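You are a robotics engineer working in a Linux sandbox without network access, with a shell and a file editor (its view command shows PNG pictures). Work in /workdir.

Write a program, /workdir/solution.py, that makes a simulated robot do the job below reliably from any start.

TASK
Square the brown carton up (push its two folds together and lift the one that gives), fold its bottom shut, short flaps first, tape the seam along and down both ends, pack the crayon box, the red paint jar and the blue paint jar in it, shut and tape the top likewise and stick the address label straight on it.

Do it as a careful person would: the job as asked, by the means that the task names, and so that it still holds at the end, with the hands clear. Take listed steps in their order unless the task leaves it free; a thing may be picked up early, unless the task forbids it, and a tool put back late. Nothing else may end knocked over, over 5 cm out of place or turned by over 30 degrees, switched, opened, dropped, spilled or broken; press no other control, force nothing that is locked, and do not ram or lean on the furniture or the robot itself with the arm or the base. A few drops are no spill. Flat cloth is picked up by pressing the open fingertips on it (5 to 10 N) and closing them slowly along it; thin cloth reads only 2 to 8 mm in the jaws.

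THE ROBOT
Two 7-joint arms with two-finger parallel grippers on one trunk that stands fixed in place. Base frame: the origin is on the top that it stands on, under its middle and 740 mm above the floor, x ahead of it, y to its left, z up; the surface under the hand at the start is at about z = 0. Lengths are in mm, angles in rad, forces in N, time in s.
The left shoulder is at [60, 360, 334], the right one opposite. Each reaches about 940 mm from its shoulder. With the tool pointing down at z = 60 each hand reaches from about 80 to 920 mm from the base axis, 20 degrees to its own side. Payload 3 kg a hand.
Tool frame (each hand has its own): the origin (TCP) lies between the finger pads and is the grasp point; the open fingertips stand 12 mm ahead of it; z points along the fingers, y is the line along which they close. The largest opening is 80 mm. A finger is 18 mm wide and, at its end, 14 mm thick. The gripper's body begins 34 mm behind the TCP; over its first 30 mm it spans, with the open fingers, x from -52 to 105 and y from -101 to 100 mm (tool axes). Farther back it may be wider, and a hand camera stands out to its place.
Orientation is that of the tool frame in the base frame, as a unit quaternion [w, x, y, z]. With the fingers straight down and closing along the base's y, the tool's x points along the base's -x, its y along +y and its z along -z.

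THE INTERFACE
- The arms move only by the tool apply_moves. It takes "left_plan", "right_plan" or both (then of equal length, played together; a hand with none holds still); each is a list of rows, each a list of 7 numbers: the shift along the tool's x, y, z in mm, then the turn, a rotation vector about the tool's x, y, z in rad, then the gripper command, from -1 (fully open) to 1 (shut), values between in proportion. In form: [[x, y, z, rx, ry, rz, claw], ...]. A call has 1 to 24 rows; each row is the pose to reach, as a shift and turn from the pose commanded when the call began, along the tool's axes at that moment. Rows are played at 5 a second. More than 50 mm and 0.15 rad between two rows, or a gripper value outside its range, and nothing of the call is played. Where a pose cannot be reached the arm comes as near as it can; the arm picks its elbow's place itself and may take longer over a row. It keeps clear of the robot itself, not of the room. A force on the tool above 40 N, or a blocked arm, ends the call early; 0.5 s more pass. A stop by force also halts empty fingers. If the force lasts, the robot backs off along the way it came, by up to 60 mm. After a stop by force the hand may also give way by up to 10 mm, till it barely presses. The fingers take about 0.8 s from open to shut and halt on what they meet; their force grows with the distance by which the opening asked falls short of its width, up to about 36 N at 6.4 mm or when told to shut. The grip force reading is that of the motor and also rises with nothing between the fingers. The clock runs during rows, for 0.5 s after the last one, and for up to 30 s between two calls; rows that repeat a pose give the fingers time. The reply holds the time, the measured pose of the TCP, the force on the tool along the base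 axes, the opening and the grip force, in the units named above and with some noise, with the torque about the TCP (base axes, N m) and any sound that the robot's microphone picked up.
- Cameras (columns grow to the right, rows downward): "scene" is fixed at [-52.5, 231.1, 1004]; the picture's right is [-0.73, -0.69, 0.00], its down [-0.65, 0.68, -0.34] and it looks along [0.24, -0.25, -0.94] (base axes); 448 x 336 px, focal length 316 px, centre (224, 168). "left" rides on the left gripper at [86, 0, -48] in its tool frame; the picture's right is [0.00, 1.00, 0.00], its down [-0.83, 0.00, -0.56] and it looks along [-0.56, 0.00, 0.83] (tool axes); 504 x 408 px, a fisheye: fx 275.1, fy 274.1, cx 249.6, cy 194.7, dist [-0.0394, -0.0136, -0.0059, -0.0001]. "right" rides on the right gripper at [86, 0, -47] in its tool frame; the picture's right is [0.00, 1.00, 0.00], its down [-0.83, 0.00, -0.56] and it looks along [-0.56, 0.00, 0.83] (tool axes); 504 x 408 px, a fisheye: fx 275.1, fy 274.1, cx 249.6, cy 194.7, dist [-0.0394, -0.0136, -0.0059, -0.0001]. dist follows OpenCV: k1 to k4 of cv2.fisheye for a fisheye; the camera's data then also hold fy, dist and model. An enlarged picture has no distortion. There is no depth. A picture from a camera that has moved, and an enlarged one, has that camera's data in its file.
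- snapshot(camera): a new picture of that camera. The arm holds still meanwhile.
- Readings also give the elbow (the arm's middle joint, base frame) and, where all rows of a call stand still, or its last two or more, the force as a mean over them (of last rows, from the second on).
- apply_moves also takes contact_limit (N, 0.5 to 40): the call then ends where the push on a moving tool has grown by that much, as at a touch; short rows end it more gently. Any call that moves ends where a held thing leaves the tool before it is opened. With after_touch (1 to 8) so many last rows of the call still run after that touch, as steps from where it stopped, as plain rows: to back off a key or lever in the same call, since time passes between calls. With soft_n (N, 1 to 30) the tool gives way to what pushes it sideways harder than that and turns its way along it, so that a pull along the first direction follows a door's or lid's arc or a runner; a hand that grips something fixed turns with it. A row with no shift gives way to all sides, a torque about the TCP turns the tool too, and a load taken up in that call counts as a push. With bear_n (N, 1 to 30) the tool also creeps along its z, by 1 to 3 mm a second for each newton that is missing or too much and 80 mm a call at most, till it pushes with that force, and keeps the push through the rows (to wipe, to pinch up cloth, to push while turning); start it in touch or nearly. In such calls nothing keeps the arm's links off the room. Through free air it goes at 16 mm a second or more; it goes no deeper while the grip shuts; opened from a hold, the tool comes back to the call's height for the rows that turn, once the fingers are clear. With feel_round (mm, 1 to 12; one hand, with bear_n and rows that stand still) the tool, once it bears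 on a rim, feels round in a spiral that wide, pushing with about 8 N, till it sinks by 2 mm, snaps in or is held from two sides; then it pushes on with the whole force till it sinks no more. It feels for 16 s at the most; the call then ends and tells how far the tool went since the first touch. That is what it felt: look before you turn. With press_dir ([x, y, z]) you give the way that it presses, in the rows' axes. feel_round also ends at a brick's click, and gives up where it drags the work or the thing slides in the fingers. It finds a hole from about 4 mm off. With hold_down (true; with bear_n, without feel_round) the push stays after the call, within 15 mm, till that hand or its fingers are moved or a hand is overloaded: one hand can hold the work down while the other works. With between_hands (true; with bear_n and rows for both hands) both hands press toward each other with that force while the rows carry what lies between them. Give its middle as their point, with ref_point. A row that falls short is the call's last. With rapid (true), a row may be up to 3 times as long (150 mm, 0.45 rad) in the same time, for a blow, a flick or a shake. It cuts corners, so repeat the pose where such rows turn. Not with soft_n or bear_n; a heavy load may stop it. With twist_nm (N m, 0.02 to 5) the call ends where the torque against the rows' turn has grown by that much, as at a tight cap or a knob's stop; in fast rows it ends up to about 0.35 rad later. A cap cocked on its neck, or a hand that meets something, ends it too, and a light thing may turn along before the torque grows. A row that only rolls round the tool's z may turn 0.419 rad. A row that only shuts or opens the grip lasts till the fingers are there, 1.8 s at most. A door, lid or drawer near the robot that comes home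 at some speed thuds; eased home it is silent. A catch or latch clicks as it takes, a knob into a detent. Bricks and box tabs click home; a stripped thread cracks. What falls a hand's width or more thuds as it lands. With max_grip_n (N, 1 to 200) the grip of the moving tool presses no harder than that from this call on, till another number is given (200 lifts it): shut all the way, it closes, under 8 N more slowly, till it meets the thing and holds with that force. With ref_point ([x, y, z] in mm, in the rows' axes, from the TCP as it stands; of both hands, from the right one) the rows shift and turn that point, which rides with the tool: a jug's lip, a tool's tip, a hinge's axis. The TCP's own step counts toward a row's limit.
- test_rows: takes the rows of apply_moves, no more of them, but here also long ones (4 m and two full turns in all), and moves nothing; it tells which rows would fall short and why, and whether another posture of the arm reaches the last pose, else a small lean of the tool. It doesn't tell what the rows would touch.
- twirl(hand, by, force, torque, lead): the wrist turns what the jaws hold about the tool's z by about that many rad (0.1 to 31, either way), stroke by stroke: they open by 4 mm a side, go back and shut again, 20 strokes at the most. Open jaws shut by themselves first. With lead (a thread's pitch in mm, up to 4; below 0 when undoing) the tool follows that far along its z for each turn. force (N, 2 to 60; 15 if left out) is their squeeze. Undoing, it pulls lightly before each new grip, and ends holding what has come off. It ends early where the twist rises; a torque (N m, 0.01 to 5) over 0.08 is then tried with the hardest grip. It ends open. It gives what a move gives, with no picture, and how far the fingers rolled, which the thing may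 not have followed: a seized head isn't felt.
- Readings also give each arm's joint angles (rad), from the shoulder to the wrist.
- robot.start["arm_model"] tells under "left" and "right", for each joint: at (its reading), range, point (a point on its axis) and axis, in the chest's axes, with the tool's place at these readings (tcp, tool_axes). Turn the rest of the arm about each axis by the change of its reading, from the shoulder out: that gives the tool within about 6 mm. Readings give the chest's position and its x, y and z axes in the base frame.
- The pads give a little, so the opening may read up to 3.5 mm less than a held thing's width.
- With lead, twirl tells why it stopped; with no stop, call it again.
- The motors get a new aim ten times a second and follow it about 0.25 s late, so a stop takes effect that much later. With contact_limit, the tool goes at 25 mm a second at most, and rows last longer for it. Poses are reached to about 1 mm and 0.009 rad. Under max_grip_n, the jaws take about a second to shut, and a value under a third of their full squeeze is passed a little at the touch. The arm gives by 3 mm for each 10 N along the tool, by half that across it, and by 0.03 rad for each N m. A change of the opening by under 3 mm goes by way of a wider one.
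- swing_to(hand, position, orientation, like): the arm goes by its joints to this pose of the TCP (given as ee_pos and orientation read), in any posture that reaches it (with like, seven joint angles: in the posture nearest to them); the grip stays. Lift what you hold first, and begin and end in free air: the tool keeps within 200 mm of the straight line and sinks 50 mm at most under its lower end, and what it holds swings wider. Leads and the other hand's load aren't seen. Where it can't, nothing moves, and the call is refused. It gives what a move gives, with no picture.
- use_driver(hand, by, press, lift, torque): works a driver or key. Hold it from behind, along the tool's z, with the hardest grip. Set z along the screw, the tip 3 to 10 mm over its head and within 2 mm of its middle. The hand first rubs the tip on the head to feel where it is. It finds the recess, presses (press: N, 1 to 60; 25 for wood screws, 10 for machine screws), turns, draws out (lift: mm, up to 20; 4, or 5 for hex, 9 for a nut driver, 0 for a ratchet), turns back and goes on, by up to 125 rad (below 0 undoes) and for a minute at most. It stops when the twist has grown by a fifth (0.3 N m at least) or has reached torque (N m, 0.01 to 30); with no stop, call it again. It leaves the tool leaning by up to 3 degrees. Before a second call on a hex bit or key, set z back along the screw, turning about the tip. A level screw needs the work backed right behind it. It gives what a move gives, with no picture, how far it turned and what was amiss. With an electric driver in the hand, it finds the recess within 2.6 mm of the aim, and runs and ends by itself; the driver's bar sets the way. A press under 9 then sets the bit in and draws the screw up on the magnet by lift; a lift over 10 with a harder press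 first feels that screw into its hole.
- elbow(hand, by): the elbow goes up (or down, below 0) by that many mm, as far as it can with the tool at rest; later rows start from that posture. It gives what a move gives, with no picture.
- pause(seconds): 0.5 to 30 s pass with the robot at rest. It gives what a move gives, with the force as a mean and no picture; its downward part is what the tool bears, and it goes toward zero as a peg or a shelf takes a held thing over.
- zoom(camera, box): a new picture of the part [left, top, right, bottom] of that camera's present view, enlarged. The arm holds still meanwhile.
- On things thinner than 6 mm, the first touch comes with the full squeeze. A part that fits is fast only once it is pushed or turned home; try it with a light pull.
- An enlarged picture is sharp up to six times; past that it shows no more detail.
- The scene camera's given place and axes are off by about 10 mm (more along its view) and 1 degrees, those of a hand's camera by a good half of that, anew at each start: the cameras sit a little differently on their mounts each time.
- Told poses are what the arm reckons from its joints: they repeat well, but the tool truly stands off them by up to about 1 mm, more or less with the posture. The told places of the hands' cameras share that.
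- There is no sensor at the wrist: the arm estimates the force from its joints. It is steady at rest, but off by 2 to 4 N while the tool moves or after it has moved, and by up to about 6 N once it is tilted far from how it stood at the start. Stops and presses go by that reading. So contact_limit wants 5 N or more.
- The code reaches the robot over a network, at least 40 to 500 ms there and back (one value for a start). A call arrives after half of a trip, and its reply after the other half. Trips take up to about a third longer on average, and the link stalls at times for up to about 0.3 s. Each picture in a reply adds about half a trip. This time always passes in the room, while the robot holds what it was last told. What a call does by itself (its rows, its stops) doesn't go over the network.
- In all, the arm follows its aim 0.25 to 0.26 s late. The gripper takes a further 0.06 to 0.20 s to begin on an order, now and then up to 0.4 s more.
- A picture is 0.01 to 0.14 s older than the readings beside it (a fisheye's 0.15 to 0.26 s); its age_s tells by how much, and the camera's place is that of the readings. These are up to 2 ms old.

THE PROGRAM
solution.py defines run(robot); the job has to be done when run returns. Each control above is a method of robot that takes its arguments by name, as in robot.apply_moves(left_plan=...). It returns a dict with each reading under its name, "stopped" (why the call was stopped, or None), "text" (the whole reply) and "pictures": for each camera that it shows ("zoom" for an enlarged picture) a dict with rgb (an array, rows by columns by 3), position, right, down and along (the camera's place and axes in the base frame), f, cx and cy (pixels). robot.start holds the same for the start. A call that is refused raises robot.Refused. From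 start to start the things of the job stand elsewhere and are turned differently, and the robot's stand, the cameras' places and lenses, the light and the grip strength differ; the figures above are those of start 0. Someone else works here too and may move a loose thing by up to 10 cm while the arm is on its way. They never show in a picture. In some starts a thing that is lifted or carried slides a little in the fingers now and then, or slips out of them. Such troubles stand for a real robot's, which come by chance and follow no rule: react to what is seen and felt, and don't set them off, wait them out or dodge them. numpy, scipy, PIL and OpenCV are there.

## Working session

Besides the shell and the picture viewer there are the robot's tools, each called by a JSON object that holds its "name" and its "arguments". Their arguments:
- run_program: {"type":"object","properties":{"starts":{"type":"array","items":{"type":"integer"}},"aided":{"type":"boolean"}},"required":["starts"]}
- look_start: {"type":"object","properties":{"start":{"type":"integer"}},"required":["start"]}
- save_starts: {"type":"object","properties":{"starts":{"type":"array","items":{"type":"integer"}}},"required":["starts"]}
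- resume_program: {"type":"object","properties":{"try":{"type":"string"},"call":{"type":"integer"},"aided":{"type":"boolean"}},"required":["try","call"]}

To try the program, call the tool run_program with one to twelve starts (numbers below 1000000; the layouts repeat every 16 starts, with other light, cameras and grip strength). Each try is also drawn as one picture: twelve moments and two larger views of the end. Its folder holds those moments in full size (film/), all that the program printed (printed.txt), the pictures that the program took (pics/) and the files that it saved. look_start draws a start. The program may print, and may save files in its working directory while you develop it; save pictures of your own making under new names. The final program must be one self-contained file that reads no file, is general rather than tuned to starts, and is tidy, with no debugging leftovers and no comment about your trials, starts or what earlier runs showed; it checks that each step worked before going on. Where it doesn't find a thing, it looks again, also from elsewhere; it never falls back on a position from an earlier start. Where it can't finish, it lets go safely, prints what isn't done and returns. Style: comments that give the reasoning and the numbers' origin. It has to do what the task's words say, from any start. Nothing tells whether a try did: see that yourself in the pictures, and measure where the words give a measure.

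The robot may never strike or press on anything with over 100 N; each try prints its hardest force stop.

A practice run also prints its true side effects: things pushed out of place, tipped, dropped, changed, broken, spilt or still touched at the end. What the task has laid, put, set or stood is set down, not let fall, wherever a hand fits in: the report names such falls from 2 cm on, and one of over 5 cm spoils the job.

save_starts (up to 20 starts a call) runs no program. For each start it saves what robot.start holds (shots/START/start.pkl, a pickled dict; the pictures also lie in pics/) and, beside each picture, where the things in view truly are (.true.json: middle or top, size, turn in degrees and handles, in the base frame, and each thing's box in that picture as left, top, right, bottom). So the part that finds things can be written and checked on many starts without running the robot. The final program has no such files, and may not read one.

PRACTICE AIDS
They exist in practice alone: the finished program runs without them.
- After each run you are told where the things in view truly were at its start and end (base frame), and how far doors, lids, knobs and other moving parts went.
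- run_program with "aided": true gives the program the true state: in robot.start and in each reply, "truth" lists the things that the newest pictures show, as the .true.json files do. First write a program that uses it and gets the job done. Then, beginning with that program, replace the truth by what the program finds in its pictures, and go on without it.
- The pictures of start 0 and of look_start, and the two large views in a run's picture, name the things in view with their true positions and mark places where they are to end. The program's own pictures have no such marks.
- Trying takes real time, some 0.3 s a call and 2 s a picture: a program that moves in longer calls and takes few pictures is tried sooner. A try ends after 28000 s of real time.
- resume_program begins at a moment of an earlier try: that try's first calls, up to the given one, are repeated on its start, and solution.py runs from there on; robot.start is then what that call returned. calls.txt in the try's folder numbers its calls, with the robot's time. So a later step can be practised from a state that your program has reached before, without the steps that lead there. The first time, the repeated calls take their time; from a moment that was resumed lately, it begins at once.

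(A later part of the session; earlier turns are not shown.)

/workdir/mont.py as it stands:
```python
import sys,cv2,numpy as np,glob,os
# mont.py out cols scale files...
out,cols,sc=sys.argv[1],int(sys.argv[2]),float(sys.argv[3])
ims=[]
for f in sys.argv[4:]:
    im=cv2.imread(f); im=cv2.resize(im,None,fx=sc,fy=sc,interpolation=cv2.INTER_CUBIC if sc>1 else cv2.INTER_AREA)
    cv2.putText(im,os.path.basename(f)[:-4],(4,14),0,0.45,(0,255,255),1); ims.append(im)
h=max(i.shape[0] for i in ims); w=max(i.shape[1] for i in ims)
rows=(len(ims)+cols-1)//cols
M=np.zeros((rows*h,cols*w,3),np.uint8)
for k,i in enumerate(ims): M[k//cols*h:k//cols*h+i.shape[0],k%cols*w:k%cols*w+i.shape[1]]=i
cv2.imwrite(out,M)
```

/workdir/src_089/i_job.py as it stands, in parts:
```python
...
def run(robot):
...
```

View /workdir/v/m.png

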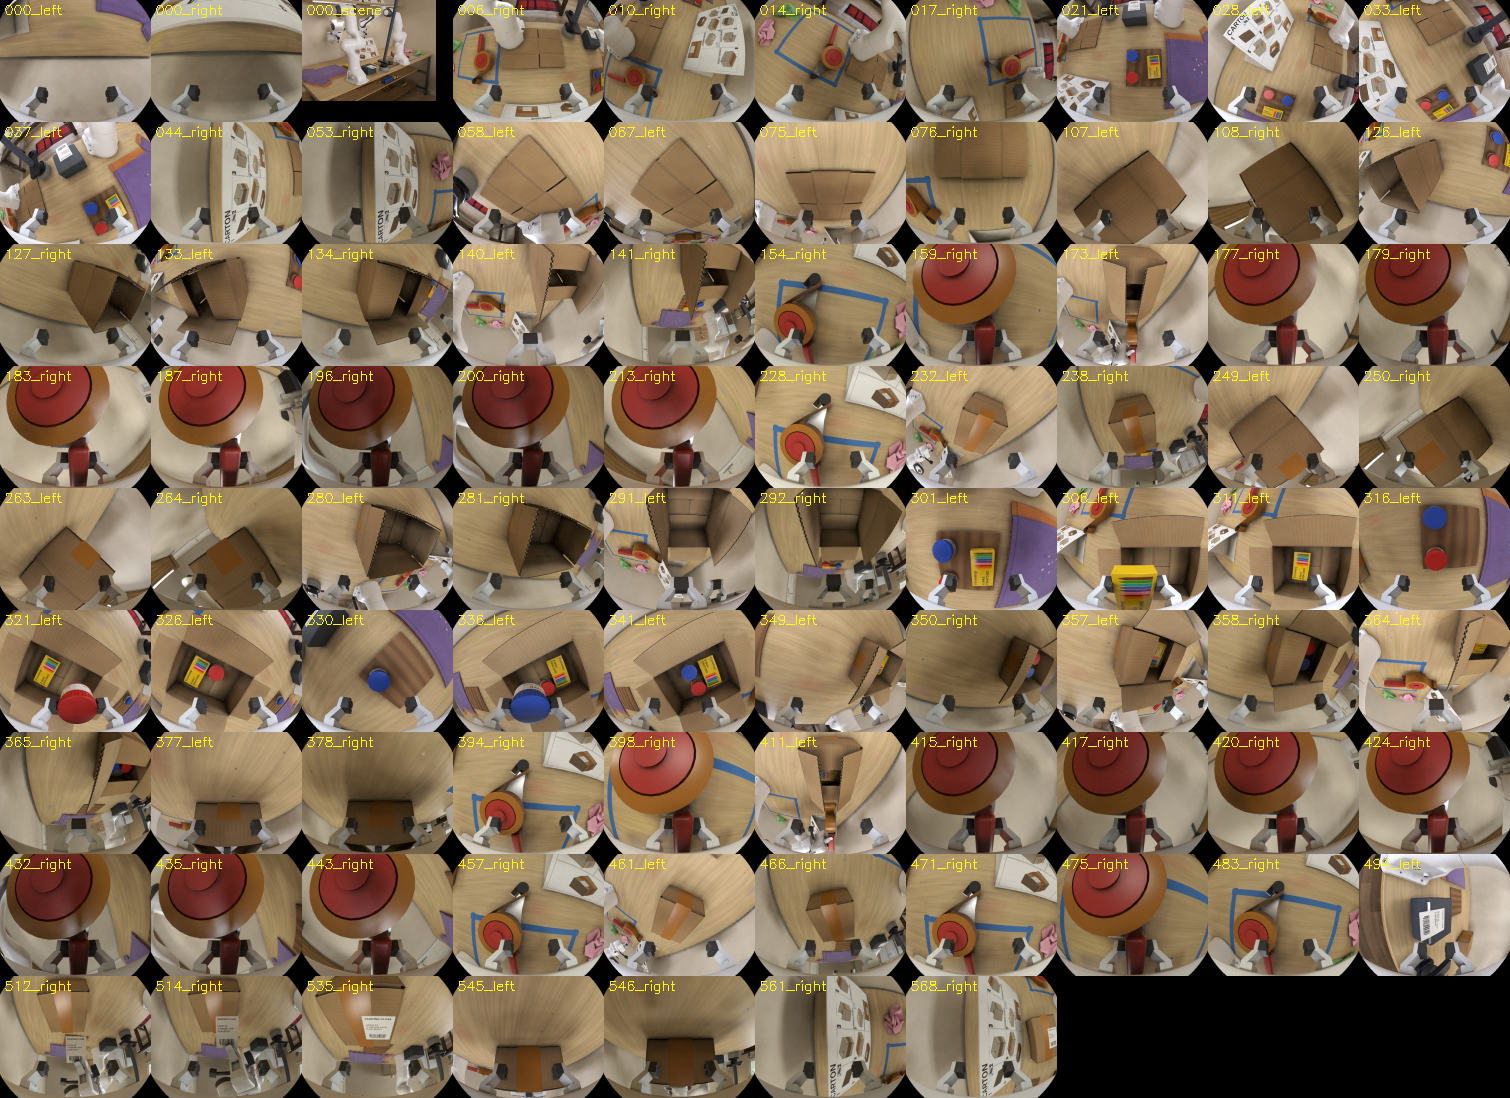

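```bash
cd /workdir; python3 - <<'EOF'
import glob,re,subprocess
for name,ss in (('a',range(254,260)),('b',range(260,266))):
    out=[]
    for s in ss:
        f=sorted(glob.glob(f'runs/090_start{s}/pics/*.png')); t=''.join(x.split('_')[-1][0] for x in f)
        tapes=[m.end()-2 for m in re.finditer(r'r{7,}lr',t)]
        pack=[m.end()-2 for m in re.finditer(r'l{8,}',t)][0]
        out+=[f[tapes[0]],f[tapes[0]+1],f[pack],f[tapes[-1]],f[tapes[-1]+1],f[-5] if s!=261 else f[-7]]
    subprocess.run(['python3','mont.py',f'v/k{name}.png','6','0.5']+out)
EOF
python3 mont.py v/kc.png 6 0.5 runs/090_start261/pics/{315_left,324_left,327_left,330_left,336_left,341_left,508_right,514_right,601_left,605_right,628_right,635_right}.png
```

```text
(no output)
```

View /workdir/v/ka.png

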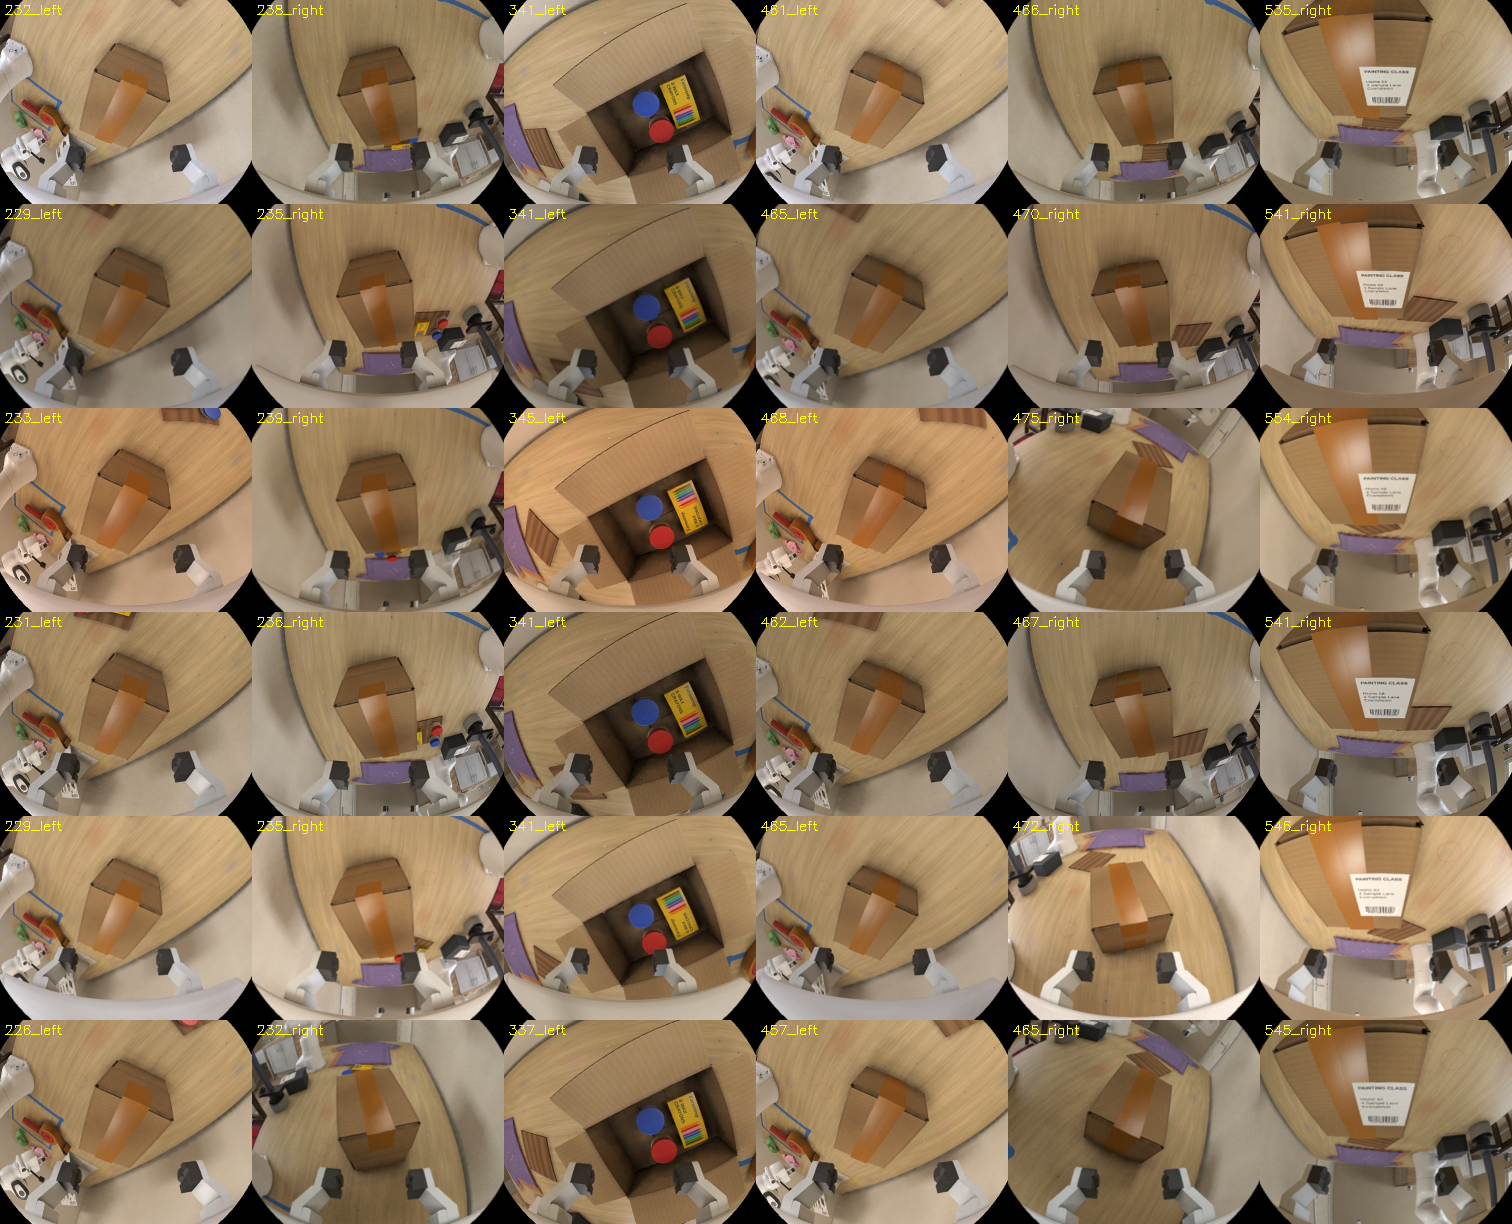

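View /workdir/v/kb.png

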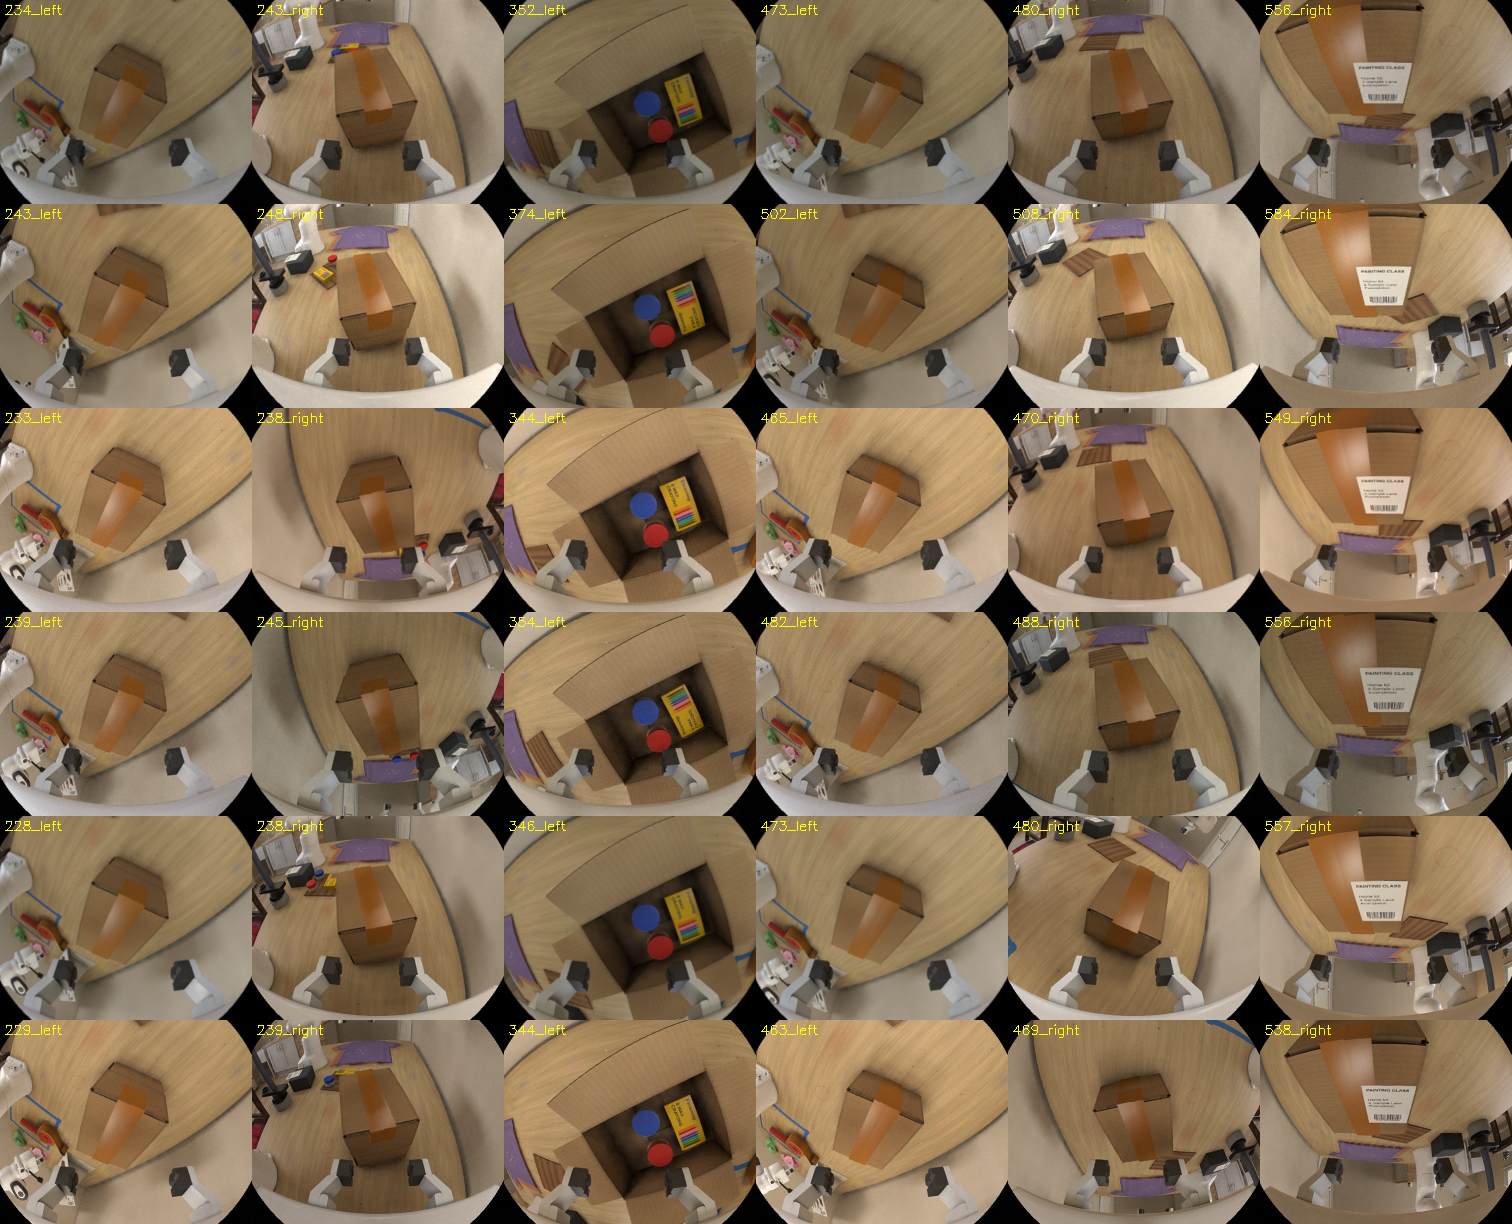

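View /workdir/v/kc.png

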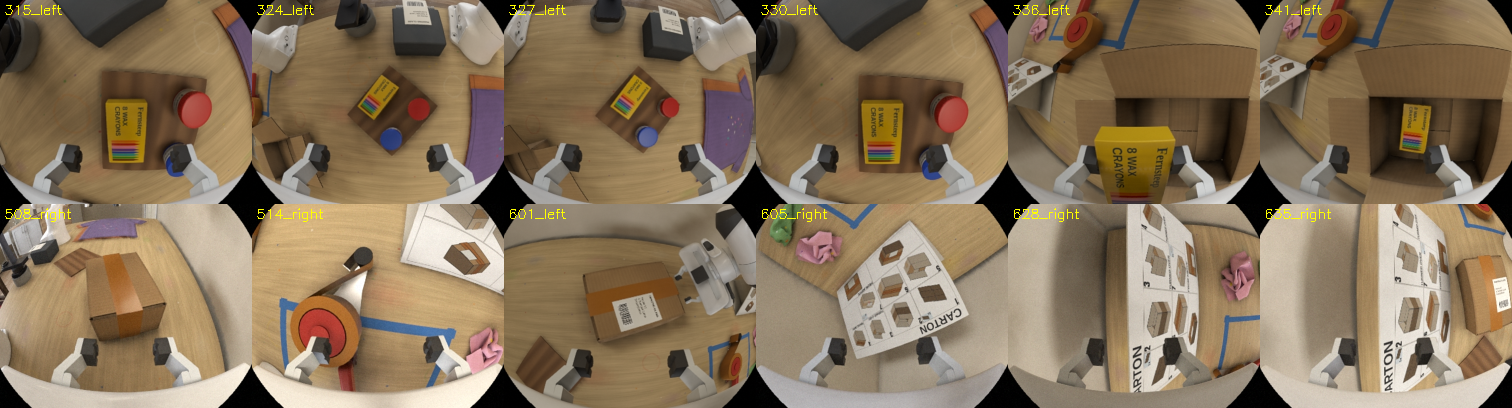

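```bash
cd /workdir; sed -n '590,628p' runs/090_start261/calls.txt | cut -c1-160; cat runs/090_start261/printed.txt; grep -n "def carry" -A62 solution.py | cut -d- -f2- | cut -c1-125; grep -n "def clear_place" -A22 solution.py | cut -d- -f2-; cmp solution.py runs/090_start261/solution.py && echo "solution.py is the tested file"
```

```text
Trying again, as the crayon box slipped out of the fingers.
The carton is packed, taped and labelled.
1580:    def carry(self, goal, rolled_height=None):
        """Take the carton to the goal between the hands, and feel on the way that it is still there."""
        def lead(steps, closer, **how):
            """Go through these steps, each hand so many mm closer to the other; gives their squeeze."""
            apart = unit((np.array(paths["left"]) - paths["right"])[:, :3, 3])
            nearer = {h: [moved(paths[h][k], -END[h] * closer * apart[k]) for k in steps] for h in OTHER}
            self.move_both(**nearer, **how)
            return (self.arm["left"].force - self.arm["right"].force) @ apart[steps[-1]] / 2

        after = self.carton.rolled() if rolled_height else self.carton
        for hand in OTHER:
            self.grip(hand, 60)
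        for closer in (0, 1.5, 3, 4.5):
            paths = self.approach(self.carton, lambda T: self.lifting_paths(T, goal, rolled_height))
            idle = lead([1], 0)
            if lead([2], closer, speed=25) - idle > 5.5:
                break
            lead([1, 0], 0, speed=40)       # the walls may have given way, so they are looked at anew
        else:
            raise Failed("the hands did not get hold of the carton")
        for steps in ([3], [4, 5, 6], [7, 8, 9]):       # up, halfway, over the goal
            try:
                squeeze = lead(steps, closer, speed=90, spin=0.5) - idle
            except Failed:      # back the way they came, so as not to let it fall
                here = np.argmin([gap(P, self.arm["left"].T) @ vec(1, 200) for P in paths["left"][:10]])
                lead(range(max(here, 2), 1, -1), closer, speed=50, spin=0.4)
                lead([0], 0)
                raise
            if squeeze < 3.5:       # the reading drifts by that much, so feel once more from closer
                closer += 3
                if lead(steps[-1:], closer, speed=25) - idle < 3.5:
                    lead(steps[-1:], -50)
                    self.fetch_back([self.carton.shape, after.shape])
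                    raise Failed("the carton slipped out of the hands")
        lead([10], closer, speed=55)
        self.carton.T = goal
        self.carton.reshape(**after.shape)
        lead([11, 12], 0, speed=55)

    def best_place(self, places, shapes, carries):
        """The first of the places at which these shapes are clear of the other things and the
        carries(place) leave the arms 6 mm to spare; else the one that comes nearest to that."""
        rated = []
        for place in places:
            spare = 6 - self.crowding([place], shapes)
            for carry, hand in itertools.product(carries(place), OTHER):
                if spare > max((r[0] for r in rated), default=-99):
                    ways = self.choices(hand, self.lifting_paths(*carry)[hand], -99, skip=[self.carton], other=False)
                    spare = min(spare, ways[0].margin if ways else -99)
            rated.append((spare, place))
            if spare == 6:
                break
        return max(rated, key=lambda r: r[0])[1]

    def bring_to_taping(self):
        """Stand the carton at the taping place, with a quarter turn if it lies on its side. Walls
        that are askew will turn back by half of that when the short flaps press them square."""
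        height = ON_FLAPS if self.carton.shape["quarters"] else None
        place = TAPING_PLACE @ flat_pose(0, 0, min(90 - self.carton.shape["walls"], 12) / 2 * DEG)
        places = [moved(place, vec(x, y, 0)) for x, y in ((0, 0), (-8, 0), (-5, -18), (12, -15), (22, -25))]
        self.carry(self.best_place(places, Carton().marked, lambda T: [(self.carton.T, T, height)]), height)

    def mend_place(self, leftward=70):
2074:    def clear_place(self):
        """Take the carton toward the robot, off the leaflet's place and off its way there."""
        lane = [leaflet(T) for T in densify([LEAFLET_ASIDE, self.leaflet_home], 60, 1)]
        self.things += lane
        places = [min((flat_pose(x, y, a * DEG) for x in range(340, 229, -10)), key=lambda T: self.crowding([T]))
                  for y in (-130, -160, -100, -190, -70) for a in (100, 115)]
        del self.things[-len(lane):]
        outline = self.carton.rims()
        places = [T for T in places if all(passing.distance(at(T, outline)).min() > 10 for passing in lane)]
        self.carry(self.best_place(places, self.carton.marked, lambda T: [(self.carton.T, T)]))

    # -------------------------------------------------------------- packing

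    def at_carton(self, thing):
        """Whether the thing lies in or on the carton."""
        return (np.abs(at(inv(self.carton.T), thing.T[:3, 3])[:2]) < (HALF_LONG - 20, HALF_WIDE - 20)).all()

    def pack(self, item):
        how = self.items[item]
        grip = placed(turn(X, 22 * DEG) @ axes(-Z, x=Y), (0, 0, TIP), how.pinch)
        balls = np.array([(0, y, 26, 26) for y in (-how.pinch[1], how.pinch[1])], float)

        def stowing(T):
solution.py is the tested file
```

```bash
cd /workdir; tail -50 runs/090_start261/calls.txt | cut -c1-120 | paste - - | column -t -s$'\t'; grep -n "def approach" -A26 solution.py | cut -d- -f2- | cut -c1-125; python3 mont.py v/kd.png 4 0.7 runs/090_start261/pics/{584_right,593_left,594_right,601_left}.png
```

```text
1221:    def approach(self, thing, paths, **how):
        """Bring one hand or both to the start of their work on a thing. paths(T) gives each hand's
        choice of paths for the thing at T. The thing may be moved while the arms are on their way,
        so it is looked at on arrival. Gives each hand's path, fitted to what was seen."""
        how.setdefault("skip", [thing])
        hidden = False      # whether it proved to be in its place, though it didn't show from there
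        for _ in range(5):
            planned, choices = thing.T, paths(thing.T)
            try:
                if len(choices) == 2:
                    chosen = self.travel_both(choices, **how)
                else:
                    chosen = {hand: self.travel(hand, *choices[hand], **how) for hand in choices}
            except Bumped:      # perhaps into the thing itself, so see where it is before the next try
                for hand in choices:
                    self.rise(hand)
                self.search(thing, list(choices))
                raise
            stayed = hidden or self.find(thing, list(chosen))
            off, askew = gap(planned, thing.T)
            if stayed and off < 12 and askew < 5 * DEG:
                return {hand: paths(thing.T)[hand][number] for hand, number in chosen.items()}
            hidden = not stayed and off < 12
        raise Failed(f"the {thing.name} was never where the hands came to it")

    def reach_for(self, thing, hand, paths, **how):
        return self.approach(thing, lambda T: {hand: paths(T)}, **how)[hand]bash: column: command not found
```

View /workdir/v/kd.png

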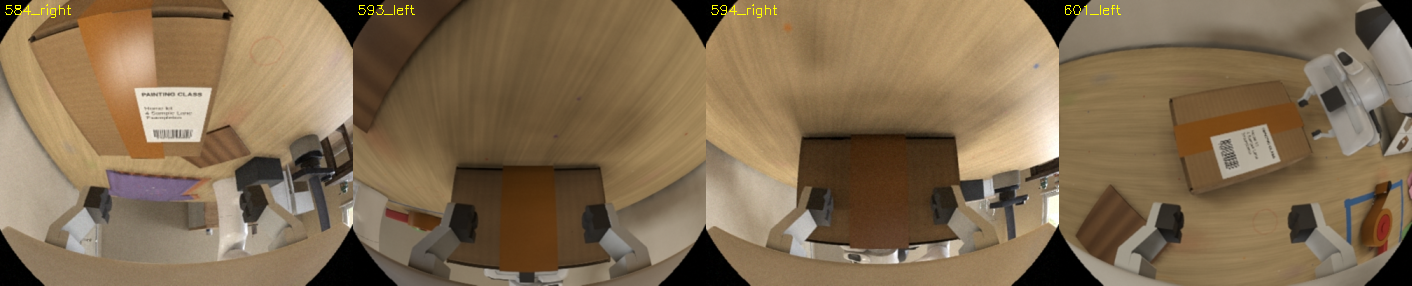

